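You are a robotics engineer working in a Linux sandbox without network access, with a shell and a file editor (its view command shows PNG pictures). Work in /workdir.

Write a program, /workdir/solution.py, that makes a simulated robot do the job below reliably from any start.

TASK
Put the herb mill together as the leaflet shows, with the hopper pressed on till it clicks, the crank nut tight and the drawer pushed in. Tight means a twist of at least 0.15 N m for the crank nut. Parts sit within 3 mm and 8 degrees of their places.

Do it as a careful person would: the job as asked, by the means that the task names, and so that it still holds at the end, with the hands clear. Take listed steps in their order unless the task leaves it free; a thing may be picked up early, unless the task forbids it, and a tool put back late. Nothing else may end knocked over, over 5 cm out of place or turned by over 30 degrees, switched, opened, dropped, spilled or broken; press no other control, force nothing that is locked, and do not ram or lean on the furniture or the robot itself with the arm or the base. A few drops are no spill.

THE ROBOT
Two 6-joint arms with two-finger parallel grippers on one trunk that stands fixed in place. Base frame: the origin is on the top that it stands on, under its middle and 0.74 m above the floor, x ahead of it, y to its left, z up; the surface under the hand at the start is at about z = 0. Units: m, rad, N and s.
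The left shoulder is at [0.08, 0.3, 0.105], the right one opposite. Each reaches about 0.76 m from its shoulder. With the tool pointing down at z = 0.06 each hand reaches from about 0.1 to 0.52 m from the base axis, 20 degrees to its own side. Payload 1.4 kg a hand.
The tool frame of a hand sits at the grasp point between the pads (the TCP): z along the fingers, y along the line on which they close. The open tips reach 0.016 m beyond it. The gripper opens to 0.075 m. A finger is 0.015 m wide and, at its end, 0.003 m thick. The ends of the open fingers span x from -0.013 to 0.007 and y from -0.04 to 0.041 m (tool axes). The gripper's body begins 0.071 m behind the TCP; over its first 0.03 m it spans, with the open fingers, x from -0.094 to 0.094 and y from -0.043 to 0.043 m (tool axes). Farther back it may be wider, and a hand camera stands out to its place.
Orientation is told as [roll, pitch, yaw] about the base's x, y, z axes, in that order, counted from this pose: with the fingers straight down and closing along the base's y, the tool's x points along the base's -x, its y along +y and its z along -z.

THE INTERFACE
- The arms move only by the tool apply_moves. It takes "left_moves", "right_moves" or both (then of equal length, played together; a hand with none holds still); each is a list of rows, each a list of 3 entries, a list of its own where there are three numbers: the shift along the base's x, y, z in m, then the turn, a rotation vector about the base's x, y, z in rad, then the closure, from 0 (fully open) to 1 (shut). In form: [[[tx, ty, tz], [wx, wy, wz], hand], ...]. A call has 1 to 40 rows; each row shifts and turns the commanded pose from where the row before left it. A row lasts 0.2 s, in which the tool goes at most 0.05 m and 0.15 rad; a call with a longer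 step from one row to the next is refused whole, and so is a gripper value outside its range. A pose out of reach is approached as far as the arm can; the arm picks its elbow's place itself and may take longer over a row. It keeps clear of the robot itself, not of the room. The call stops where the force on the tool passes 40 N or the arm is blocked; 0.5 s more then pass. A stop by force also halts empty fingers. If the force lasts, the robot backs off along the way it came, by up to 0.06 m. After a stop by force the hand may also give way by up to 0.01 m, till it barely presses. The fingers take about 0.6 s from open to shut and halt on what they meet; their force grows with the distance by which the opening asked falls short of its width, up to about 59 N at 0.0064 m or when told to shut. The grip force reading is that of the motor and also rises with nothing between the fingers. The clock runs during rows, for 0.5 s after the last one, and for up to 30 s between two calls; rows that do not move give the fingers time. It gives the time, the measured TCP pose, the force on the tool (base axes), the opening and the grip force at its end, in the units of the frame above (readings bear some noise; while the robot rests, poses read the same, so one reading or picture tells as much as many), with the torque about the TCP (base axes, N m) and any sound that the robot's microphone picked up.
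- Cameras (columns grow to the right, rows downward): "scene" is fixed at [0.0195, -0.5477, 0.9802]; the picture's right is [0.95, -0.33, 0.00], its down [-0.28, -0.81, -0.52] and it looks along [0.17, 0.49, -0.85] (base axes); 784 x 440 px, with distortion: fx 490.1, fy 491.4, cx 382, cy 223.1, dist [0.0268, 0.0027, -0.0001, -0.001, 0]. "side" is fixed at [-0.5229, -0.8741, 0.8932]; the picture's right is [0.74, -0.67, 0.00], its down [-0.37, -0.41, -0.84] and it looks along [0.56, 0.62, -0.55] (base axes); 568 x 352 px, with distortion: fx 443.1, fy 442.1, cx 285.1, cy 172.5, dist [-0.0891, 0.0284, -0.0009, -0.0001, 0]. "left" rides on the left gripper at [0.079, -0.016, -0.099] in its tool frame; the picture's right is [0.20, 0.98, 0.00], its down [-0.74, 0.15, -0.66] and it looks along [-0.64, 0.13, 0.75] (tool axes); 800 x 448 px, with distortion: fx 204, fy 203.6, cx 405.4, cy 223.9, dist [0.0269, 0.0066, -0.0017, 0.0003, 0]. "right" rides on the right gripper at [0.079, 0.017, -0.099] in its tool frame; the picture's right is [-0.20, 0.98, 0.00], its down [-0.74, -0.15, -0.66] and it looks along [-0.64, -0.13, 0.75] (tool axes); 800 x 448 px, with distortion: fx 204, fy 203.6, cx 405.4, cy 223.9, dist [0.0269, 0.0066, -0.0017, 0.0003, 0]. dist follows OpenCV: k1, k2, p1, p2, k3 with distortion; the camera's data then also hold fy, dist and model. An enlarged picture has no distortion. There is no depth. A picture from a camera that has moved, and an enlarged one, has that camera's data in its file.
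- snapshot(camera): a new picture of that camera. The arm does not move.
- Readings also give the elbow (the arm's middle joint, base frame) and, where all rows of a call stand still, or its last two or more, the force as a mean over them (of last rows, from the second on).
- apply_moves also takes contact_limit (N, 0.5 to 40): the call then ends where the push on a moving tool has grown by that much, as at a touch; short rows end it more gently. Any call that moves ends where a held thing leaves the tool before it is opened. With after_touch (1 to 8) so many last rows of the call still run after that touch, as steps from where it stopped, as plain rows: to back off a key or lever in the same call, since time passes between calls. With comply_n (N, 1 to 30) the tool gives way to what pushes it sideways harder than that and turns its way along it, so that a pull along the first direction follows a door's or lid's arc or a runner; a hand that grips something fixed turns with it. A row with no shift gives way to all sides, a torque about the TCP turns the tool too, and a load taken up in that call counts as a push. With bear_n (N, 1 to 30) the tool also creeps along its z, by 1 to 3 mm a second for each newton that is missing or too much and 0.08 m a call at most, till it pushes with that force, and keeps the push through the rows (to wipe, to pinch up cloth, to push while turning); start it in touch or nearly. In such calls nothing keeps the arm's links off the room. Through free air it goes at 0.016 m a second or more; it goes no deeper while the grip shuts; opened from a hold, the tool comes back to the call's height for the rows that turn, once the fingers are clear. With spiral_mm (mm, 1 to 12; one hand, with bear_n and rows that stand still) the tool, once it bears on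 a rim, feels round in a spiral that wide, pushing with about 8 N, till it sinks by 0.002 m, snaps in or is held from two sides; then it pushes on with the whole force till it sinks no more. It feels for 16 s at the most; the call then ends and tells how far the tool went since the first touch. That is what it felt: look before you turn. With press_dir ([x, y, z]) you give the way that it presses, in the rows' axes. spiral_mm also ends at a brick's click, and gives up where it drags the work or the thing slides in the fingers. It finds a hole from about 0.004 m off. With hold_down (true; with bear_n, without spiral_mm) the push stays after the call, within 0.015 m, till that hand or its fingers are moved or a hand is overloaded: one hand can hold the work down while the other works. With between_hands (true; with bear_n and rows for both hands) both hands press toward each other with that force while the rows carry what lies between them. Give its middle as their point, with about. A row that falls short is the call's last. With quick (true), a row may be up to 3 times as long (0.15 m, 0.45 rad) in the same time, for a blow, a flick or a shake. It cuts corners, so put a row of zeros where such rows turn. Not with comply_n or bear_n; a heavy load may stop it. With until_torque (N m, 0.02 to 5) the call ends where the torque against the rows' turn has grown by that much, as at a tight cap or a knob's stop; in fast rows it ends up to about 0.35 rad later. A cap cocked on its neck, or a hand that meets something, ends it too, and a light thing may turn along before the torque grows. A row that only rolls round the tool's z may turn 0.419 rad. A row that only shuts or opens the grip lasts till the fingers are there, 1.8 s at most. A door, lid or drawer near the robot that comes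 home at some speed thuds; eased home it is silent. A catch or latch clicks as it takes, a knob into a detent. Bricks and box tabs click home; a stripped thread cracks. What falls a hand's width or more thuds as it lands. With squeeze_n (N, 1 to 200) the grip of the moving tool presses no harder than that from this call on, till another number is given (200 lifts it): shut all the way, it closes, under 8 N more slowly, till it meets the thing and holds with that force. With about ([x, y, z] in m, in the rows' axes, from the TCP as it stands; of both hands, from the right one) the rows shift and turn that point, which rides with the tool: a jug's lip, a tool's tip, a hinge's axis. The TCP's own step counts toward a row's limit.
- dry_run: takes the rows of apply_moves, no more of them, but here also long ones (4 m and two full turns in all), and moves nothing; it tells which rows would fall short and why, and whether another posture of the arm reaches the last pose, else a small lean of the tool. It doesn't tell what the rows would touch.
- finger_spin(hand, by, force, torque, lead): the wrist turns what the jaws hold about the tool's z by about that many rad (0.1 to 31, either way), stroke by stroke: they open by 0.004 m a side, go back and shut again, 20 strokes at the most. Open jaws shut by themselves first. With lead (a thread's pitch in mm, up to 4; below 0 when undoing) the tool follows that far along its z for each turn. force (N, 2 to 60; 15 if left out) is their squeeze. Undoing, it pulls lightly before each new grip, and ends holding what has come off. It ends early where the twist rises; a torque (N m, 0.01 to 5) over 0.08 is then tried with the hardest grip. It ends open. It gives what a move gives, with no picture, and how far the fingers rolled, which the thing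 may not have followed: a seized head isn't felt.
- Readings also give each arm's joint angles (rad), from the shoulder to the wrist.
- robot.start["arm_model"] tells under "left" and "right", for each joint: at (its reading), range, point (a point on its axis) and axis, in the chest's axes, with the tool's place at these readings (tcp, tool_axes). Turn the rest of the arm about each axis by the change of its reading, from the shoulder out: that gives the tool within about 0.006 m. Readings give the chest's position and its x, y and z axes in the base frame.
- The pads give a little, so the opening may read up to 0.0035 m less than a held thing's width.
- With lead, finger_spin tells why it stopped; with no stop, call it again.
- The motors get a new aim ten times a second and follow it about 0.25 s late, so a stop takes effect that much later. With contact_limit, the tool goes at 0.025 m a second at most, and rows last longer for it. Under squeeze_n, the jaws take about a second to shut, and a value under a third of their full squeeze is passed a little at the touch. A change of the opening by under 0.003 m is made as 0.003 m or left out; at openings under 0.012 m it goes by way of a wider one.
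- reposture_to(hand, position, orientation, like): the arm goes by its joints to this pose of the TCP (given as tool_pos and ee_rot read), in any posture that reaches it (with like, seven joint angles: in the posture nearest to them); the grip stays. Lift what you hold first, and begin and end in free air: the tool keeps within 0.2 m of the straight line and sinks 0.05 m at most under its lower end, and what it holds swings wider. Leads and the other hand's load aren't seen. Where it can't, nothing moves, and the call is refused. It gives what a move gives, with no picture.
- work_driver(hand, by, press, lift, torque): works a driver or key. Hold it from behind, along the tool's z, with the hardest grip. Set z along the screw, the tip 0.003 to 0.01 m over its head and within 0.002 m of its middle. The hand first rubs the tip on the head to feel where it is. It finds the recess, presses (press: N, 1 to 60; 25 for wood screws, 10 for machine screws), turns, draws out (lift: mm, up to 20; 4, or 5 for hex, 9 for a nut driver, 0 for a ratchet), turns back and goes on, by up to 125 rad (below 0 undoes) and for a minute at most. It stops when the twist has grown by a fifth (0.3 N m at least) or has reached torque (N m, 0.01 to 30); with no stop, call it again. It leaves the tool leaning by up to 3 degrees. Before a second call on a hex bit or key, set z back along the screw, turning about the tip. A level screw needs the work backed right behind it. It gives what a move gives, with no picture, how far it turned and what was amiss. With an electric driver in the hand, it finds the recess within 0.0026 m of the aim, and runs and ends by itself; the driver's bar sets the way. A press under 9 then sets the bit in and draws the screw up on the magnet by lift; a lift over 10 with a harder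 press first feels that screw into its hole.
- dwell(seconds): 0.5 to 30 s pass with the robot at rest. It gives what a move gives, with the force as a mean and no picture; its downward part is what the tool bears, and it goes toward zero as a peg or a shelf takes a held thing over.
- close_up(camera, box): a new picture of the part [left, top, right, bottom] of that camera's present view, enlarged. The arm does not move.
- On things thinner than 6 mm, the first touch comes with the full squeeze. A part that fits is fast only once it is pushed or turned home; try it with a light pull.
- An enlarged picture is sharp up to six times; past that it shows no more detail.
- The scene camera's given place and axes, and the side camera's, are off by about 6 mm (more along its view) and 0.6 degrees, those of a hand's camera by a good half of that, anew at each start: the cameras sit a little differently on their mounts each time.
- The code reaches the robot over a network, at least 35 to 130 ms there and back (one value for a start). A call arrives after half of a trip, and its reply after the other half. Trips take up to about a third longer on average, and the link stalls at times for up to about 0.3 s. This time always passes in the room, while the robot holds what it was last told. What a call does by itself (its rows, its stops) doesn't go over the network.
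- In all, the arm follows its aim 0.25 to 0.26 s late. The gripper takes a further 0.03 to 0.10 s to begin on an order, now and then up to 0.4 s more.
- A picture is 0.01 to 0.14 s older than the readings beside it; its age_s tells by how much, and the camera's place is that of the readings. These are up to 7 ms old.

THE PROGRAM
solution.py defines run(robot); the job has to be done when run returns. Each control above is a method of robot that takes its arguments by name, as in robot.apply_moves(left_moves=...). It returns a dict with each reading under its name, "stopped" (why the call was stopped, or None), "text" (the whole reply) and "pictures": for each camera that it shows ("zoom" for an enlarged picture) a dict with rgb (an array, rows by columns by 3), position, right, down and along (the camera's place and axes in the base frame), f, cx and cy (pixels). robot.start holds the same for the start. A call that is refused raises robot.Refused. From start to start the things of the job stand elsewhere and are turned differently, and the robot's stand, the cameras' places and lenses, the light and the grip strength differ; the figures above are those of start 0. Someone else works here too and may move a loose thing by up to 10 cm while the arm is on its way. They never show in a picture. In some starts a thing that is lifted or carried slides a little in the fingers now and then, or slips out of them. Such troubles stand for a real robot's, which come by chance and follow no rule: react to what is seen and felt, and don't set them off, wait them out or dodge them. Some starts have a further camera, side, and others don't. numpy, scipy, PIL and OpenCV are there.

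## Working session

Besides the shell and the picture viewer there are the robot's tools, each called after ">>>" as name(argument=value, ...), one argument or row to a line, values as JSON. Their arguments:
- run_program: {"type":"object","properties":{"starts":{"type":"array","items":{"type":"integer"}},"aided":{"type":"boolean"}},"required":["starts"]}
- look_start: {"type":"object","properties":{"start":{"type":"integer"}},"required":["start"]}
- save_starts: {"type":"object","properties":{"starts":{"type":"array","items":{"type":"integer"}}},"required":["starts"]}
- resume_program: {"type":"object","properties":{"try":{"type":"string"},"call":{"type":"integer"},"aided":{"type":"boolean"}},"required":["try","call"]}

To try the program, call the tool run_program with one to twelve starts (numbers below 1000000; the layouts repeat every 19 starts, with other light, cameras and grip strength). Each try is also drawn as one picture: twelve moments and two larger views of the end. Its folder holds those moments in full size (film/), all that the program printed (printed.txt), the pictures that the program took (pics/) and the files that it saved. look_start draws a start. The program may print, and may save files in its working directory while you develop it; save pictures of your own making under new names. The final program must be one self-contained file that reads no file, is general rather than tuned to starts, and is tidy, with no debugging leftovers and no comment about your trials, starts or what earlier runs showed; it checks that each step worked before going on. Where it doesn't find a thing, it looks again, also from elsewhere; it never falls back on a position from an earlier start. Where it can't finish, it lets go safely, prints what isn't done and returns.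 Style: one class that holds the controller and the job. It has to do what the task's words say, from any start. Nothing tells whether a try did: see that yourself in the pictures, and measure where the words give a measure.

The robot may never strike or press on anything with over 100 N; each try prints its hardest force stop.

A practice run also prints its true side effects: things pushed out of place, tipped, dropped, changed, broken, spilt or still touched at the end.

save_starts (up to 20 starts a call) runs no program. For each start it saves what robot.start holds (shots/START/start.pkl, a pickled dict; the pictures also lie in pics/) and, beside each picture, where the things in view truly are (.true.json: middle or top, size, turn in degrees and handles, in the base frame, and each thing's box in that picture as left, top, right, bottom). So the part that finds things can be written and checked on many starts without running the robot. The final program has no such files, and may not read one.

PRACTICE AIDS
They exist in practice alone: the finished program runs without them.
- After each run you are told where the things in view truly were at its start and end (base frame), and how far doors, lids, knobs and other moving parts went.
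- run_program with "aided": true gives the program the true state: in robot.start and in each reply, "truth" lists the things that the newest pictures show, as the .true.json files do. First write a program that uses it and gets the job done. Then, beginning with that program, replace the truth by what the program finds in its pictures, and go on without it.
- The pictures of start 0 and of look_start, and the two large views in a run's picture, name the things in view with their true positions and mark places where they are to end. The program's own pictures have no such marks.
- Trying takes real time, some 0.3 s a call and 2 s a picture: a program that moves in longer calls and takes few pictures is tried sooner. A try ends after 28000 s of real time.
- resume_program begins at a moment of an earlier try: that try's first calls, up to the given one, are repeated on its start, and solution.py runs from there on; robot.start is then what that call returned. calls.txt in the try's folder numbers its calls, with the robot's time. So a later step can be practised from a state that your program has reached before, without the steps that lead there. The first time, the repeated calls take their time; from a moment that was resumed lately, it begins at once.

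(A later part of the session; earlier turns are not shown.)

```bash
cd /workdir && cat src/e_parts.py src/f_state.py src/h_looking.py
```

```text
# ---------------------------------------------------------------- the parts

TALLEST_PART, MILL_HEIGHT = .125, .175
RESTS = np.array([[swing, shoulder, elbow, 1.3, 0, 0] for swing in (0, .5, -.5, 1, 1.4, -1)
                  for shoulder, elbow in ((-.55, 1.75), (-.35, 1.15))])
ARMS_APART, SAG_RATE = .08, .3
LEAST_MERIT, FAIR_MERIT, GOOD_MERIT, LEAST_SUPPORT = .25, .3, .36, 20
ROUND = 24
GOOD_RATING, FAIR_RATING, POOR_RATING, EMPTY_GAP = .5, .1, .002, .001
CLEAR_HEIGHT, PATIENCE, BASE_RELIEF = .19, 6, 12
PAD, OPENING, LIFT, HOVER = .009, .018, .03, .012
APPROACH = shift(0, 0, -.04)
UPRIGHT, UPSIDE_DOWN, LYING = np.eye(4), turn(Y, PI), turn(Y, PI / 2)


def grips(centres, headings, tilts):
    """Tool poses in a part's frame that have the pads on a centre, by heading and by tilt about the closing line."""
    which, angle, tilt = every(range(len(centres)), np.radians(headings), np.radians(tilts))
    return shift(np.array(centres)[which]) @ turn(Z, angle) @ turn(Y, -tilt) @ FINGERS_DOWN @ shift(0, 0, -PAD)


def part(shape, folds, rests, holds, widths, seat, gates=(), way=UP, release=-.003, slack=.004, leeway=0.):
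    """A part: how many headings round its axis are alike, the ways it can lie, its grips and their widths,
    its seat in the base's frame, and the way out of there.

    Each gate is a narrow on the way in: how far from the seat, the part that forms it, and the play it leaves.
    The part is let go at release from its seat and should then be within slack of it. On the bench it may be
    set down aslant by its leeway.
    """
    corners = shape.faces.reshape(-1, 3)
    middle = (corners.min(0) + corners.max(0)) / 2
    return Record(shape=shape, hull=outposts(shape, 20), middle=middle, size=norm(corners - middle, axis=1).max(),
                  folds=folds, likes=turn(Z, np.arange(folds) * 2 * PI / folds),
                  rests=[grounded(shape, rest @ shift(-middle)) for rest in rests], grips=holds,
                  widths=np.array(widths), width=np.max(widths),
                  seat=shift(seat), gates=gates, way=np.array(way), release=release, slack=slack, leeway=leeway)


def grounded(shape, pose):
    return shift(0, 0, -moved(pose, shape.faces.reshape(-1, 3))[:, Z].min()) @ pose


TILTS, ALL_TILTS = np.arange(-45, 61, 7.5), np.arange(-180, 180, 7.5)
PARTS = {
    "base": part(base_shape(), 1, [UPRIGHT], grips([(0, 0, .0665)], range(0, 360, 15), TILTS), .062, (0, 0, 0)),
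    "ring": part(ring_shape(), 2, [UPRIGHT, UPSIDE_DOWN, turn(X, PI / 2)],
                 grips([(0, 0, .021)], range(0, 180, 15), ALL_TILTS), .047, (0, 0, .058), [(.0115, "base", .0008)],
                 leeway=.26),
    "spindle": part(spindle_shape(), ROUND, [UPRIGHT, turn(Y, 1.693)],
                    grips([(0, 0, .072), (0, 0, .055)], [0], ALL_TILTS) @ shift(-.002 * UP), .0116, (0, 0, .0492),
                    [(.033, "base", .004), (.021, "base", .002), (.005, "base", .001)]),
    "hopper": part(hopper_shape(), ROUND, [UPRIGHT, UPSIDE_DOWN, turn(Y, 1.35)],
                   grips([(0, .0433, .056)], [0, 180], ALL_TILTS), .0034, (0, 0, .058),
                   [(.104, "spindle", .008), (.066, "spindle", .003), (.041, "spindle", .002), (.0115, "base", .001)]),
    "bush": part(bush_shape(), ROUND, [UPRIGHT, UPSIDE_DOWN, LYING],
                 grips([(0, 0, z) for z in (.017, .013, .011)], [0], ALL_TILTS), .023, (0, 0, .097),
                 [(.065, "spindle", .0015), (.051, "spindle", .001), (.0397, "spindle", .001), (.0077, "hopper", .001)],
                 leeway=.26),
    "lid": part(lid_shape(), ROUND, [UPRIGHT, UPSIDE_DOWN], grips([(0, 0, .021)], [0], TILTS), .025, (0, 0, .1125),
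                [(.0497, "spindle", .0015), (.0357, "spindle", .001), (.0242, "spindle", .001)]),
    "crank": part(crank_shape(), 1, [UPRIGHT, turn(X, PI / 2), turn(X, -PI / 2)],
                  grips([(0, 0, .011)], [0, 180], TILTS), .022, (0, 0, .1367),
                  [(.0255, "spindle", .0008), (.0115, "spindle", .0006)]),
    "nut": part(nut_shape(), ROUND, [UPRIGHT, UPSIDE_DOWN, LYING],
                grips([(0, 0, z) for z in (.012, .007, .003)], [0], ALL_TILTS), .0259, (0, 0, .1487),
                [(.0135, "spindle", .0006)], release=.001, slack=.0095, leeway=.26),
    "drawer": part(drawer_shape(), 1, [UPRIGHT],
                   np.vstack([grips([(x, -.0348, .031) for x in (-.015, .015)], [0, 180], TILTS),
                              grips([(x, y, .024) for x in (-.0332, .0332) for y in (-.016, -.003, .03)], [90, 270], TILTS)]),
                   (.004, .008),
                   (0, -.0192, .013), [(.0873, "base", .001)], (0, -1, 0), release=.05, slack=.06),
}
DRAWER_PUSHES = (grips([(0, -.061, .018)], range(0, 360, 15), range(-30, 46, 15))[:, None] @ shift(PAD * UP)
                 @ turn(X, np.radians([-30, -15, 0, 15, 30])) @ shift(-PAD * UP)).reshape(-1, 4, 4)
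# Where the fingertips press the hopper home, and how far apart.
PRESSES = {name: (grips([(0, 0, height)], [0], TILTS[TILTS > 0]) @ shift(-.006, 0, PAD - .014), gap)
           for name, height, gap in (("hopper", .0497, .019), ("lid", .013, .044))}
PRESS_FORCES = (30, 36, 42)
NUT_GRIPS = grips([(0, 0, .0125)], [0], TILTS[TILTS >= 0])
KNOB_GRIPS = grips([(.0755, 0, .025)], range(120, 241, 20), TILTS[TILTS > 0]) @ shift(.003 * UP)
KNOB_WIDTH, CRANK_PLAY = .0215, .12
KNOB_TRACK = lathe([(.064, -.006), (.087, -.006), (.087, .034), (.064, .034), (.064, -.006)], ANY, 1)
STROKE_STEP, PITCH, HANDS_APART = PI / 24, .001, .03
TIGHT_TWIST, LIGHT_SQUEEZE, FULL_SQUEEZE = .25, 8, 200
RIM_HEIGHT, LEANS = .06, (.0016, .0018, .002, .0025)
SEARCH_ORDER = ("base", "drawer", "hopper", "lid", "crank", "ring", "nut", "bush", "spindle")
SHORT_ANGLES = np.radians([0] + [sign * angle for angle in range(15, 181, 15) for sign in (1, -1)])
SKEWS = (0, .3, -.3, .55, -.55)
# What tells a part's heading: its key, the body that may hide the key, and the turns to try.
KEYS = {"base": (plate_shape(.002), block([-.05, -.05, .012], [.05, .05, .058], ANY), turn(Z, np.arange(4) * PI / 2)),
        "ring": (lugs_shape(), lathe([(0, 0), (.0232, 0), (.0232, .024), (0, .024)], ANY, 1), turn(Z, np.arange(-39, 40) * .04)),
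        "spindle": (shank_shape(.0005), lathe([(.003, .0987), (.003, .113)], ANY, 1), turn(Z, np.arange(-26, 27) * .03))}
LOOKALIKES = {"hopper": ["lid"], "lid": ["hopper"], "nut": ["bush"], "bush": ["nut"]}


def first_guesses(part):
    """Poses over the origin to match a part from, each with the doubt in its heading."""
    for rest in part.rests:
        folds = part.folds if abs(rest[Z, Z]) > .99 else 1
        if folds == ROUND:
            yield rest, .001
        else:
            yield from ((turn(Z, angle) @ rest, .2) for angle in np.arange(0, 2 * PI / folds - .01, PI / 6))

# ---------------------------------------------------------------- the builder

class Setback(Exception):
    """A step went wrong in a way that another try may mend."""


class MillBuilder:
    """Keeps track of the arms and the things, moves the arms, and builds the mill."""

    def __init__(self, robot):
        self.robot, self.rng = robot, np.random.default_rng(0)
        self.postures = looking_postures(self.rng)
        self.things, self.doubt = {}, np.zeros((0, 0))
        self.lenses, self.arms_apart = {}, ARMS_APART
        self.fitted, self.clicked, self.tight = ["base"], False, False
        for side in SIDES:
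            self.put(side + " foot", FEET[side], spread(.005, .004, .003, .008, .012, .001))
            hand = self.put(side, np.eye(4), spread(*np.repeat([.03, DRIFT, .02, .0015], 6)))
            hand.parent, hand.flaws = side + " foot", np.r_[np.zeros(18), BACKLASH].reshape(4, 6)
            hand.reading = self.joints_read(side, robot.start)
            hand.aim, hand.sense, hand.closure = hand.reading, np.zeros(6), 0.
            hand.droop, hand.lag, hand.adrift = np.zeros(6), LAG, True
        self.read(robot.start)
        for eye in (*SIDES, "scene"):
            picture = robot.start["pictures"][eye]
            if eye in SIDES:
                lens = balanced(picture, moved(self.pose(eye), surface_points(self.things[eye].shape, 400)[0]), FINGER_COLOUR)
            else:
                lens = balanced(picture, BARE_TABLE, TABLE_COLOUR)
            self.lenses[eye] = lens
            shift_error, turn_error, parent = (.003, .007, eye) if eye in SIDES else (.008, .012, None)
            lens.mount = self.put(eye + " camera", lens.pose, spread(*[shift_error] * 3, *[turn_error] * 3), parent).pose

    # ------------------------------------------------------------ the filter

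    def put(self, name, pose, covariance, parent=None, shape=None):
        """Starts afresh on a thing at a pose in the room; from now on it rides with the parent."""
        if name not in self.things:
            size = len(self.doubt)
            self.things[name] = Record(at=slice(size, size + len(covariance)), twists=np.eye(6), shape=None)
            self.doubt = block_diag(self.doubt, covariance)
        thing, frame = self.things[name], self.pose(parent)
        thing.pose, thing.parent, thing.shape = inverse(frame) @ pose, parent, shape or thing.shape
        self.doubt[thing.at], self.doubt[:, thing.at] = 0, 0
        self.loosen(name, covariance)
        return thing

    def loosen(self, name, covariance):
        """Adds doubt, given in the room's axes, to a thing that may have shifted."""
        thing = self.things[name]
        axes = np.kron(np.eye(len(covariance) // 3), self.pose(thing.parent)[:3, :3])
        self.doubt[thing.at, thing.at] += axes.T @ covariance @ axes

    def pose(self, name):
        return np.eye(4) if name is None else self.pose(self.things[name].parent) @ self.things[name].pose

    def slopes(self, name, point):
        """How the filter's state twists a thing about a point."""
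        if name is None:
            return np.zeros((6, len(self.doubt)))
        thing = self.things[name]
        slopes = self.slopes(thing.parent, point)
        axes = np.kron(np.eye(2), self.pose(thing.parent)[:3, :3])
        slopes[:, thing.at] += lever(point - self.pose(name)[:3, 3]) @ axes @ thing.twists
        return slopes

    def against(self, name, other):
        """The slopes and the covariance of a thing's pose against another thing."""
        point = self.pose(name)[:3, 3]
        slopes = self.slopes(name, point) - self.slopes(other, point)
        return slopes, slopes @ self.doubt @ slopes.T + 1e-12 * np.eye(6)

    def absorb(self, name, camera, fit):
        """Takes a match into the filter."""
        gain = self.doubt @ self.against(name, camera)[0].T
        change = gain @ np.linalg.solve(fit.covariance, twist_between(self.pose(name), fit.pose))
        self.doubt -= gain @ np.linalg.solve(np.eye(6) + fit.information @ fit.covariance, fit.information) @ gain.T
        self.doubt = (self.doubt + self.doubt.T) / 2
        for key, thing in self.things.items():
            if key in SIDES:
                thing.flaws = thing.flaws + change[thing.at].reshape(4, 6)
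                self.refresh(thing)
            else:
                thing.pose = nudged(thing.pose, change[thing.at])

    @staticmethod
    def flaw_shares(joints, sense):
        """How much a joint's offset, drift, sag and backlash each add to its reading."""
        return np.array([np.ones(6), np.ones(6), overhang(joints), sense])

    def refresh(self, hand):
        shares = self.flaw_shares(hand.reading, hand.sense)
        hand.joints = hand.reading + (shares * hand.flaws).sum(0)
        frames = arm_frames(hand.joints)
        hand.pose, hand.twists = frames[-1], np.tile(joint_twists(frames), 4) * shares.ravel()

    @staticmethod
    def joints_read(side, reply):
        tool = pose_from(reply[side + "_tool_pos"], Rotation.from_euler("xyz", reply[side + "_ee_rot"]).as_matrix())
        return arm_joints(inverse(FEET[side]) @ tool @ FINGERS_DOWN)

    def follow(self, side, reading):
        """Takes in an arm's joints. The farther it has moved, the more of their drift is new."""
        hand = self.things[side]
        kept = np.exp(-norm(reading - hand.reading) / .6)
        drift = slice(hand.at.start + 6, hand.at.start + 12)
        self.doubt[drift] *= kept
        self.doubt[:, drift] *= kept
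        self.doubt[drift, drift] += (1 - kept ** 2) * DRIFT ** 2 * np.eye(6)
        hand.flaws[1] *= kept
        hand.reading = reading
        self.refresh(hand)

    def read(self, reply):
        """Takes in the arms' readings, and the sounds of the hopper's clip as it takes or lets go."""
        for sound in re.findall(r"\b(snap|pop)\b", reply.get("text", "")):
            self.clicked = sound == "snap"
        for side in SIDES:
            hand = self.things[side]
            hand.gap = max(0, reply[side + "_finger_gap"])
            hand.shape = joined(*finger_shapes(hand.gap))
            self.follow(side, self.joints_read(side, reply))

    def held_by(self, side):
        return next((name for name in PARTS if name in self.things and self.things[name].parent == side), None)

    def known_things(self):
        return [name for name, thing in self.things.items() if thing.shape and name not in SIDES]

    # ------------------------------------------------------------ looking

    def arm_faces(self, side, joints, eye, gap=None):
        """The skin of an arm, but for what lies round a camera at the eye."""
        gap = self.things[side].gap if gap is None else gap
        centres, radii, _ = self.balls(side, joints, gap)
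        bulky = (radii > .03) & (norm(centres - eye, axis=1) > .05)
        hand = joined(*finger_shapes(gap), PALM).faces
        return np.concatenate([moved(self.tools_at(side, joints), hand), ball_faces(centres[bulky], radii[bulky])])

    def cover(self, eye, points, ignored=(), postures=None):
        """The faces that may hide the points from the eye."""
        postures = {side: self.things[side].joints for side in SIDES} | (postures or {})
        faces = np.concatenate([self.arm_faces(side, joints, eye) for side, joints in postures.items() if side not in ignored]
                               + [moved(self.pose(name), self.things[name].shape.faces)
                                  for name in self.known_things() if name not in ignored] + [STAND.faces])
        middle, centres = points.mean(0), faces.mean(1)
        radius, length = norm(points - middle, axis=1).max(), norm(middle - eye)
        along = np.clip((centres - eye) @ (middle - eye) / length ** 2, 0, 1)
        aside = norm(centres - eye - np.outer(along, middle - eye), axis=1)
        return faces[aside < 1.3 * radius * along + norm(faces - centres[:, None], axis=2).max(1)]

    def developed(self, eye, picture):
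        """A new picture as a view. It also tells where the camera's arm has come to rest."""
        view = make_view(picture, self.lenses[eye].gains)
        if eye in SIDES:
            self.follow(eye, arm_joints(inverse(FEET[eye]) @ view.pose @ inverse(self.lenses[eye].mount)))
        view.eye, view.pose = eye, self.pose(eye + " camera")
        return view

    def snapshot(self, eye):
        return self.developed(eye, self.robot.snapshot(camera=eye)["pictures"][eye])

    def enlarged(self, eye, points, margin):
        """An enlarged view of the points and of a margin round them, or None if they are out of the picture."""
        lens = self.lenses[eye]
        lens.pose = self.pose(eye + " camera")
        uv = pixels(lens, (points[:, None] + margin * np.vstack([np.eye(3), -np.eye(3)])).reshape(-1, 3))
        if in_picture(lens, uv).mean() < .3:
            return None
        low, high = np.clip([uv.min(0), uv.max(0)], 0, lens.size)
        half = lens.size * np.clip(((high - low) / lens.size).max(), 1 / 6, 1) / 2
        middle = np.clip((low + high) / 2, half, lens.size - half)
        reply = self.robot.close_up(camera=eye, box=np.r_[middle - half, middle + half].astype(int).tolist())
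        return self.developed(eye, reply["pictures"]["zoom"])

    def try_match(self, view, name):
        camera, pose, shape = view.eye + " camera", self.pose(name), self.things[name].shape
        view.pose = self.pose(camera)
        cover = self.cover(view.pose[:3, 3], moved(pose, shape.points), [name])
        return match(view, shape, pose, self.against(name, camera)[1], cover, self.rng)

    def measure(self, view, name, least=LEAST_MERIT):
        """Matches a thing in a view; if it is there, takes that into the filter and returns the merit, else 0.

        A part that matches poorly where it should be, and well a little farther off, is taken to be there.
        """
        fit = self.try_match(view, name) if view else None
        if fit and name in PARTS and merit(fit) < GOOD_MERIT:
            doubt = self.doubt.copy()
            self.loosen(name, spread(*[.003] * 3, *[.005 if name == "base" else .025] * 3))
            if merit(wider := self.try_match(view, name)) > max(GOOD_MERIT, merit(fit) + .1):
                fit = wider
            else:
                self.doubt = doubt
        if merit(fit) > least:
            self.absorb(name, view.eye + " camera", fit)
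            return merit(fit)
        return 0

    def framed(self, eye, *names, points=None):
        """One enlarged view of the parts, or of the points, with a margin for the doubt in their places."""
        if points is None:
            points = np.vstack([moved(self.pose(name), PARTS[name].hull) for name in names])
        doubt = max(np.trace(self.against(name, eye + " camera")[1][:3, :3]) for name in names)
        return self.enlarged(eye, points, .003 + 1.5 * np.sqrt(doubt))

    def look(self, eye, *names, points=None, least=LEAST_MERIT):
        """Measures parts in one enlarged picture; returns their merits."""
        view = self.framed(eye, *names, points=points)
        return [self.measure(view, name, least) for name in names]

    def key_support(self, view, name):
        """How well a part's key shows in a view at each of the turns to try."""
        key, body, turns = KEYS[name]
        view.pose, pose = self.pose(view.eye + " camera"), self.pose(name)
        others = self.cover(view.pose[:3, 3], moved(pose, np.vstack([key.points, body.points])), [name])
        return heading_support(view, key, pose @ turns, np.concatenate([moved(pose, body.faces), others]))

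    def turn_to_key(self, name, ratings):
        axis = np.r_[0, 0, 0, self.pose(name)[:3, Z]]
        self.things[name].pose = self.things[name].pose @ KEYS[name][-1][ratings.argmax()]
        self.loosen(name, np.outer(axis, axis) * .04 ** 2)

    def take_vantage(self, side, rate, points=None, ignored=(), beside=None):
        """Moves a hand to the clear posture whose camera pose rates best and from which the points show.

        Beside lists joints of the other arm, which will be at the first of them for the picture.
        """
        hand, obstacles = self.things[side], self.obstacles()
        beside = [self.things[OTHER[side]].joints] if beside is None else beside
        postures = np.vstack([hand.joints, self.postures])
        cameras = self.tools_at(side, postures) @ self.things[side + " camera"].pose
        rating = rate(cameras) / (1 + .15 * norm(postures - hand.joints, axis=1))
        order = np.argsort(-rating)[:400]
        order = order[rating[order] > 0]
        for batch in np.split(order, range(25, len(order), 25)):
            room = self.clearance(side, postures[batch], obstacles, load=self.load(side), margin=.025, other=beside)
            for k in batch[room > .9]:
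                eye = cameras[k, :3, 3]
                if points is not None:
                    cover = self.cover(eye, points, ignored, {side: postures[k], OTHER[side]: beside[0]})
                    if len(cover) and (cast(eye, points, cover)[1] > 1.01).mean() > .2:
                        continue
                if k == 0:
                    return True
                if (path := self.route(side, postures[k])) is not None:
                    self.drive(side, path)
                    return True
        return False

    def face(self, side, points, ignored=(), distance=.2, elevation=.9, across=None, beside=None):
        """Turns a hand's camera on the points from about a distance and elevation, and across another eye's view."""
        def rate(cameras):
            rays = cameras[:, :3, 3] - points.mean(0)
            misfit = np.log(norm(rays, axis=1) / distance) ** 2 + 3 * (np.arcsin(unit(rays)[:, Z]) - elevation) ** 2
            if across is not None:
                misfit += 2 * (unit(rays) @ unit(across - points.mean(0))) ** 4
            return in_sight(cameras, points[thinned(len(points), 6)]).all(1) * np.exp(-misfit)

        return self.take_vantage(side, rate, points, ignored, beside)

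    def nearer_side(self, point):
        return min(SIDES, key=lambda side: norm(FEET[side][:3, 3] - point))

    def get_bearings(self):
        """Lifts the hands, sets the hand cameras by their fingers and finds the bench."""
        self.put("bench", bench_guess(list(self.lenses.values())), spread(.025, .025, 1e-4, 1e-4, 1e-4, .05), shape=BENCH)
        for side in SIDES:
            self.rise(side, CLEAR_HEIGHT)
            self.fingers(side, FULL_GAP)
            tips = moved(self.pose(side), [(0, y, z) for y in (-.05, .05) for z in (FINGER_TIP, -.03)])
            self.measure(self.enlarged(side, tips, .004), side)
        for side in SIDES:
            self.rest(side)
        views = [self.snapshot(eye) for eye in ("scene", *SIDES)]
        self.put("bench", bench_guess([*views, *self.lenses.values()]), spread(.015, .015, 1e-4, 1e-4, 1e-4, .04))
        for view in views:
            self.measure(view, "bench")

    def scan(self, places, count):
        """Takes wide pictures that cover the places, and marks in them what the known things hide."""
        views, seen = [], np.zeros(len(places))

        def quality(cameras):
            rays = (cameras[:, None, :3, 3] - places).astype(np.float32)
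            away = norm(rays, axis=2)
            return in_sight(cameras, places) * np.clip(rays[..., Z] / away * 2 - .6, 0, 1) * np.minimum(1, .3 / away)

        def worth(cameras):
            fresh = cdist(cameras[:, :3, 3], [view.pose[:3, 3] for view in views] + [np.zeros(3)]).min(1) > .08
            return (quality(cameras) @ (np.exp(-2 * seen) * (.3 + own))) ** 3 * fresh

        def note(eye):
            view = self.snapshot(eye)
            self.measure(view, "bench")
            view.pose, view.hidden, view.layers = self.pose(eye + " camera"), np.zeros(view.rgb.shape[:2], np.float32), {}
            faces = [self.arm_faces(side, self.things[side].joints, view.pose[:3, 3]) for side in SIDES]
            known = self.known_things()
            faces += [moved(self.pose(name), self.things[name].shape.faces) for name in known
                      if name != "bench" and self.things[name].parent in (None, *known)]
            blot(view, np.concatenate([*faces, STAND.faces, moved(self.pose("bench"), SURROUNDINGS.faces)]))
            views.append(view)

        for side in SIDES:
            own = np.array([self.nearer_side(place) == side for place in places])
            for _ in range(round(count * own.mean())):
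                if self.take_vantage(side, worth):
                    note(side)
                    seen += quality(self.pose(side + " camera")[None])[0]
            self.rest(side)
        note("scene")
        return views

    def forget(self, name):
        """Drops a part from the known things, but for where it was last."""
        thing = self.things[name]
        thing.pose, thing.parent, thing.shape = self.pose(name), None, None

    def survey(self, *names):
        """Looks at parts from two sides; returns whether they showed each time."""
        points, across, merits = np.vstack([moved(self.pose(name), PARTS[name].hull) for name in names]), None, []
        near = self.nearer_side(points[0])
        for _ in range(2):
            for side in (near, OTHER[near]):
                if self.face(side, points, [*names, *self.fitted], across=across):
                    across = self.pose(side + " camera")[:3, 3]
                    merits += self.look(side, *names)
                    break
        return bool(merits) and all(merits)

    def confirm(self, name):
        if not self.survey(name):
            self.forget(name)

    def suppose(self, name, pose, heading_doubt=.001, place_doubt=.008):
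        """Enters a part that lies about so, maybe aslant on a board's edge."""
        carry = lever(-pose[:3, :3] @ PARTS[name].middle)
        aslant = .03 if name == "base" else 1
        doubt = spread(place_doubt, place_doubt, .003 * aslant, .08 * aslant, .08 * aslant, heading_doubt)
        self.put(name, pose, carry @ doubt @ carry.T, shape=PARTS[name].shape)

    def identify(self, place, names):
        """Looks at a place from two sides, and enters and names the part that lies there, if any."""
        side = self.nearer_side(place)
        height = moved(PARTS[names[0]].rests[0], PARTS[names[0]].middle)[Z]
        points = place + height * UP + .6 * PARTS[names[0]].size * np.vstack([np.eye(3), -np.eye(3)[:2]])
        if not self.face(side, points) or not (view := self.enlarged(side, points, .4 * PARTS[names[0]].size + .015)):
            return None
        trials = []
        for name in names:
            for pose, doubt in first_guesses(PARTS[name]):
                self.suppose(name, shift(place) @ pose, doubt)
                trials.append((self.try_match(view, name), name, shift(place) @ pose, doubt))
            self.forget(name)
        fit, name, pose, doubt = max(trials, key=lambda trial: support(trial[0]))
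        if merit(fit) < LEAST_MERIT:
            return None
        if distance_to(SURROUNDINGS, moved(inverse(self.pose("bench")) @ fit.pose, PARTS[name].hull)).min() < -.012:
            return None
        self.suppose(name, pose, doubt)
        self.absorb(name, side + " camera", fit)
        keyed = name in ("base", "ring")
        ratings = self.key_support(view, name) if keyed else None
        if self.face(side, points, [name], across=view.pose[:3, 3]) and self.measure(view := self.framed(side, name), name):
            if keyed:
                self.turn_to_key(name, ratings + self.key_support(view, name))
                self.measure(view, name)
            return name
        self.forget(name)
        return None

    def search(self, places, count):
        """Scans the places for the parts that aren't known."""
        views = self.scan(places, count)
        for name in SEARCH_ORDER:
            if name not in self.known_things():
                shapes = [placed(rest, PARTS[name].shape) for rest in PARTS[name].rests]
                for place in likely_places(views, self.pose("bench"), shapes, 4):
                    found = self.identify(place, [name] + [n for n in LOOKALIKES.get(name, []) if n not in self.known_things()])
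                    for view in views if found else ():
                        blot(view, moved(self.pose(found), PARTS[found].shape.faces))
                    if found == name:
                        break
```

```bash
cd /workdir && cat src/j_nut.py src/k_job.py
```

```text
    # ------------------------------------------------------------ tightening the nut

    def upright(self, name):
        """The pose that a part on the spindle would have if it didn't lean."""
        base = self.pose("base")
        pose = base @ turn(Z, heading(inverse(base) @ self.pose(name)) * (name == "crank"))
        pose[:3, 3] = self.pose(name)[:3, 3]
        return pose

    def plan_tightening(self):
        """Which hand turns the nut and through which poses about it, and where and how the other holds the knob."""
        nut, crank, plans = self.upright("nut"), self.pose("base") @ PARTS["crank"].seat, []
        obstacles, gap = self.obstacles("nut", "crank"), PARTS["nut"].width + OPENING
        strokes = turn(Z, -np.arange(0, 4 * PI, STROKE_STEP))[:, None] @ NUT_GRIPS
        for side in SIDES:
            tools, other = nut @ strokes, OTHER[side]
            clear = self.rate_paths(side, [tools, tools @ APPROACH], obstacles + [(crank, KNOB_TRACK)], gap, 0) > .2
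            joints = self.joints_for(side, tools[clear])
            for angle in np.arange(0, 2 * PI, PI / 12) if clear.any() else ():
                holds, *beside = (crank @ turn(Z, angle + off) @ KNOB_GRIPS for off in (0, -CRANK_PLAY, CRANK_PLAY))
                ratings = self.rate_paths(other, [holds, *(beside @ APPROACH)], obstacles, KNOB_WIDTH + OPENING)
                for k in [k for k in np.argsort(-ratings)[:12:3] if ratings[k]]:
                    good, lengths = clear.copy(), np.zeros(clear.shape, int)
                    good[clear] = self.apart(side, joints, [self.joints_for(other, holds[k])]) > HANDS_APART
                    for i in range(1, len(good)):
                        lengths[i] = (lengths[i - 1] + 1) * good[i]
                    last, tilt = np.unravel_index(lengths.argmax(), lengths.shape)
                    plans.append((lengths.max() * ratings[k] ** .3, side,
                                  strokes[last + 1 - lengths.max():last + 1, tilt], angle, KNOB_GRIPS[k]))
        best = max(plans, key=lambda plan: plan[0], default=(0,))
        if best[0] < 3:
            raise Setback("the hands can't reach the nut and the crank together")
        return best[1:]

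    def turn_nut(self, side, stroke, pace=.75, squeeze=LIGHT_SQUEEZE, **options):
        """Takes the nut at the first pose, turns it through the others and goes back; returns if it was stopped.

        A light squeeze lets the nut shift in the fingers, which spares the hopper's clip.
        """
        if not any(self.look(side, name)[0] for name in ("nut", "crank")):
            raise Setback("the nut isn't where it was")
        self.settle(side, self.upright("nut") @ stroke[0], .0025)
        if abs(self.fingers(side, 0, squeeze) - PARTS["nut"].width) > .0025:
            raise Setback("the fingers missed the nut")
        self.put("nut", self.pose("nut"), spread(*[.001] * 3, *[.01] * 3), "base")
        path = self.joints_for(side, shift(-.002 * UP) @ self.upright("nut") @ stroke)
        stopped = self.drive(side, path[1:], pace, free=False, **options)["stopped"]
        self.fingers(side, PARTS["nut"].width + OPENING)
        path = self.joints_for(side, self.upright("nut") @ stroke)
        self.drive(side, path[norm(path - self.things[side].joints, axis=1).argmin()::-1], pace=.97)
        return stopped

    def find_crank(self, side):
        """Finds which way the crank points on the spindle."""
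        def trial(pose):
            self.put("crank", pose, spread(.001, .001, .001, .05, .05, .15), "base")
            return support(self.try_match(view, "crank"))

        poses = self.upright("crank") @ turn(Z, np.arange(0, 2 * PI, .35))
        if view := self.enlarged(side, moved(poses, [.085, 0, .015]), .015):
            trial(max(poses, key=trial))
        if not self.measure(view, "crank"):
            raise Setback("the crank doesn't show")

    def wind_crank(self, side, stroke, angle, within):
        """Turns the nut, and the crank along with it, till that stands at an angle to the base."""
        for _ in range(12):
            self.find_crank(side)
            left = (heading(inverse(self.pose("base")) @ self.pose("crank")) - angle + within) % (2 * PI) - within
            if left < within:
                return
            self.turn_nut(side, stroke[:max(1, int(left / STROKE_STEP + .3)) + 1])
        raise Setback("the crank doesn't come round")

    def screw_down(self, side, stroke, hold):
        """Turns the nut, stroke by stroke, till it is tight, while the other hand holds the crank by its knob."""
        other = OTHER[side]
        self.arms_apart = HANDS_APART / 2
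        self.reach_to(other, "crank", inverse(self.pose("crank")) @ self.upright("crank") @ hold, KNOB_WIDTH + OPENING)
        self.fingers(other, 0, 2 * LIGHT_SQUEEZE)
        for _ in range(round(10 * 2 * PI / STROKE_STEP / len(stroke))):
            if abs(self.things[other].gap - KNOB_WIDTH) > .004:
                raise Setback("the fingers missed the crank's knob")
            near = self.height("nut") < .002
            if not self.turn_nut(side, stroke, .6, FULL_SQUEEZE if near else LIGHT_SQUEEZE, until_torque=TIGHT_TWIST):
                self.things["nut"].pose[Z, 3] -= PITCH * len(stroke) * STROKE_STEP / 2 / PI
            elif near and self.turn_nut(side, stroke[:8], .4, FULL_SQUEEZE, until_torque=TIGHT_TWIST):
                self.tight = True
                break
        else:
            raise Setback("the nut doesn't get tight")
        self.fingers(other, KNOB_WIDTH + OPENING)
        self.line(other, self.pose(other) @ APPROACH)
        self.rest(other)
        self.arms_apart = ARMS_APART

    def tighten_nut(self):
        """Winds the crank to where a hand can hold it, screws the nut down, and leaves the crank as the leaflet shows."""
        side, stroke, angle, hold = self.plan_tightening()
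        self.rest(OTHER[side])
        grip = inverse(self.pose("nut")) @ self.upright("nut") @ stroke[0]
        self.reach_to(side, "nut", grip, PARTS["nut"].width + OPENING)
        if not self.tight:
            self.wind_crank(side, stroke, angle, CRANK_PLAY)
            self.screw_down(side, stroke, hold)
        self.wind_crank(side, stroke, 0, .1)
        self.line(side, self.pose(side) @ APPROACH)

    def set_upright(self):
        """Where the spindle leans in its bearings, so that the nut stands off the hopper's middle, rights it by the nut."""
        nut = PARTS["nut"]
        for limit in LEANS:
            self.loosen("nut", spread(.002, .002, .0005, .02, .02, .0001))
            if not self.survey("hopper", "nut"):
                raise Setback("the mill isn't where it was")
            off = (self.pose("nut")[:3, 3] - moved(self.pose("hopper"), RIM_HEIGHT * UP)) * [1, 1, 0]
            if norm(off) < limit:
                return
            picks = {side: self.pick_ratings(side, "nut", self.upright("nut"), NUT_GRIPS) for side in SIDES}
            side = max(SIDES, key=lambda side: picks[side][0].max())
            ratings, tools = picks[side]
            if not ratings.any():
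                raise Setback("no hand can reach the nut")
            self.reach_to(side, "nut", inverse(self.pose("nut")) @ tools[ratings.argmax()], nut.width + OPENING)
            self.fingers(side, 0, LIGHT_SQUEEZE)
            self.settle(side, shift(-off) @ self.pose(side))
            self.things["nut"].pose = inverse(self.pose("base")) @ shift(-off) @ self.pose("nut")
            self.let_go(side, "nut", "base")
        raise Setback("the spindle leans")

    # ------------------------------------------------------------ the job

    def drawer_rating(self, base):
        """How well the hands could put the drawer into the finished mill, were its base at that pose."""
        mill = [(base @ PARTS[name].seat, PARTS[name].shape) for name in ("base", "hopper", "lid", "crank")]
        obstacles, drawer = self.obstacles(*PARTS) + mill, PARTS["drawer"]
        hover = inverse(self.pose("bench")) @ base @ shift(drawer.way * (drawer.gates[0][0] + HOVER)) @ drawer.seat
        if distance_to(SURROUNDINGS, moved(hover, drawer.hull)).min() < .012:
            return 0
        return min(max(self.seat_ratings(side, "drawer", drawer.grips, base, obstacles)[0].max() for side in SIDES),
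                   max(self.rate_drawer_pushes(side, base, obstacles, drawer.release)[0] for side in SIDES))

    def swivel_base(self, angle):
        """Turns the base by its collar, by up to about the angle, taking some of its weight off the table."""
        for arc in (np.linspace(0, angle * share, 6) for share in (1, .6, .3)):
            tools = (self.pose("base") @ turn(Z, arc))[:, None] @ PARTS["base"].grips
            paths = [*tools, tools[0] @ APPROACH, tools[-1] @ APPROACH]
            ratings = np.array([self.rate_paths(side, paths, self.obstacles("base"), FULL_GAP) for side in SIDES])
            if ratings.max() > FAIR_RATING:
                break
        else:
            raise Setback("no hand can turn the base")
        which, k = np.unravel_index(ratings.argmax(), ratings.shape)
        side, grip = SIDES[which], PARTS["base"].grips[k]
        self.reach_to(side, "base", grip, FULL_GAP)
        self.fingers(side, 0)
        start, tool = self.pose("base"), self.pose(side)
        hand, path = self.things[side], self.joints_for(side, start @ turn(Z, arc) @ grip)
        self.drive(side, path + effort(hand.joints, BASE_RELIEF * UP), pace=.3, free=False)
        self.aim_at(side, hand.reading + hand.droop)
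        end = self.pose(side) @ inverse(tool) @ start
        self.fingers(side, FULL_GAP)
        self.suppose("base", shift(end[:3, 3] * [1, 1, 0]) @ turn(Z, heading(end)), .1)
        self.line(side, self.pose(side) @ APPROACH, free=False)
        points = moved(self.pose("base"), PARTS["base"].hull)
        if not (self.look(side, "base")[0] and self.face(side, points, ["base"]) and self.look(side, "base")[0]):
            self.forget("base")

    def set_up_base(self):
        """Where the drawer's opening faces away from the hands, turns the base as little as will do."""
        for _ in range(6):
            self.find_parts()
            angle = next((angle for angle in SHORT_ANGLES
                          if self.drawer_rating(self.pose("base") @ turn(Z, angle)) > GOOD_RATING), 0)
            if not angle:
                return
            self.swivel_base(np.clip(angle + .25 * np.sign(angle), -1.2, 1.2))
        raise Setback("the base doesn't turn")

    def find_parts(self):
        """Looks for the parts that aren't known: round where each was last seen, then over the whole bench."""
        x, y = every(np.arange(-.22, .34, .06), np.arange(-.48, .49, .06))
        bench = moved(self.pose("bench"), np.c_[x, y, 0 * x][(x < .17) | (np.abs(y) > .2)])
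        for wide in (False, True, True, True):
            missing = [name for name in PARTS if name not in self.known_things()]
            if not missing:
                return
            for side in SIDES:
                self.rise(side, CLEAR_HEIGHT)
                self.rest(side)
            if wide or any(name not in self.things for name in missing):
                self.search(bench, 8)
            else:
                self.search(bench[cdist(bench, [self.pose(name)[:3, 3] * [1, 1, 0] for name in missing]).min(1) < .15], 3)
        if missing := [name for name in PARTS if name not in self.known_things()]:
            raise Setback("there is no sign of the " + " or the ".join(missing))

    def fit(self, name):
        """Gets a part from where it lies to its seat."""
        for _ in range(5):
            if name in self.known_things() and self.in_mill(name) and self.height(name) < PARTS[name].slack:
                self.fitted.append(name)
                return
            self.find_parts()
            if name == "crank":
                self.read_shank()
            for skew in SKEWS:
                if plan := self.plan(name, skew):
                    break
            else:
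                self.forget(name)
                raise Setback(f"no hand can get the {name} to its seat")
            side, tool, layings = plan
            self.pick(side, name, tool, skew)
            if layings:
                self.lay_down(side, name, layings)
            else:
                self.insert(side, name)
        raise Setback(f"the {name} doesn't get to its seat")

    def free_hand(self, side):
        """Has a hand lay down what it holds, let go of anything else and draw back."""
        hand, name = self.things[side], self.held_by(side)
        if name and hand.gap > EMPTY_GAP:
            self.withdraw(side, name)
            spots = islice(self.free_spots(name), 6)
            self.lay_down(side, name, [laying for spot in spots for laying in self.layings(name, spot)])
        elif name and self.in_mill(name):
            fallen = shift(-self.height(name) * UP * PARTS[name].way) @ self.pose(name)
            self.put(name, fallen, spread(.002, .002, .008, .05, .05, .1), "base")
        elif name:
            self.forget(name)
        if self.clearance(side, hand.joints[None], self.obstacles(), margin=.025)[0] < 1:
            self.fingers(side, hand.gap + OPENING / 2)
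            with suppress(Setback):
                self.line(side, self.pose(side) @ APPROACH, free=False)
        self.rise(side, CLEAR_HEIGHT)

    def clear_hands(self):
        self.arms_apart = ARMS_APART
        for step in (self.free_hand, self.rest):
            for side in SIDES:
                with suppress(Setback, self.robot.Refused, ValueError):
                    step(side)

    def take_stock(self):
        """Checks on the base, and on any part that was left on its way into the mill."""
        for name in PARTS:
            if name in self.known_things() and (name == "base" or name not in self.fitted and self.in_mill(name)):
                self.loosen(name, spread(.002, .002, 0, 0, 0, .02))
                self.confirm(name)

    def build(self):
        """Does the steps in the leaflet's order. After a setback it frees the hands, looks and tries again."""
        steps = [("find the bench", self.get_bearings), ("set up the base", self.set_up_base)]
        keep_pressed = ("keep the hopper pressed on", self.press_hopper)
        finish = {"hopper": [("press the hopper on", self.press_hopper)],
                  "nut": [("tighten the nut", self.tighten_nut), keep_pressed],
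                  "drawer": [("push the drawer in", self.push_drawer), ("set the spindle upright", self.set_upright), keep_pressed]}
        for name in list(PARTS)[1:]:
            steps += [(f"fit the {name}", partial(self.fit, name)), *finish.get(name, [])]
        setbacks = 0
        while steps and setbacks < PATIENCE:
            title, step = steps[0]
            try:
                if setbacks:
                    self.take_stock()
                step()
                steps, setbacks = steps[1:], 0
            except (Setback, self.robot.Refused, ValueError) as trouble:
                print(f"Trying to {title}: {trouble}.")
                setbacks += 1
                self.clear_hands()
        self.clear_hands()
        print("Not done: " + ", ".join(title for title, _ in steps) + "." if steps else "The mill is put together.")


def run(robot):
    MillBuilder(robot).build()
```

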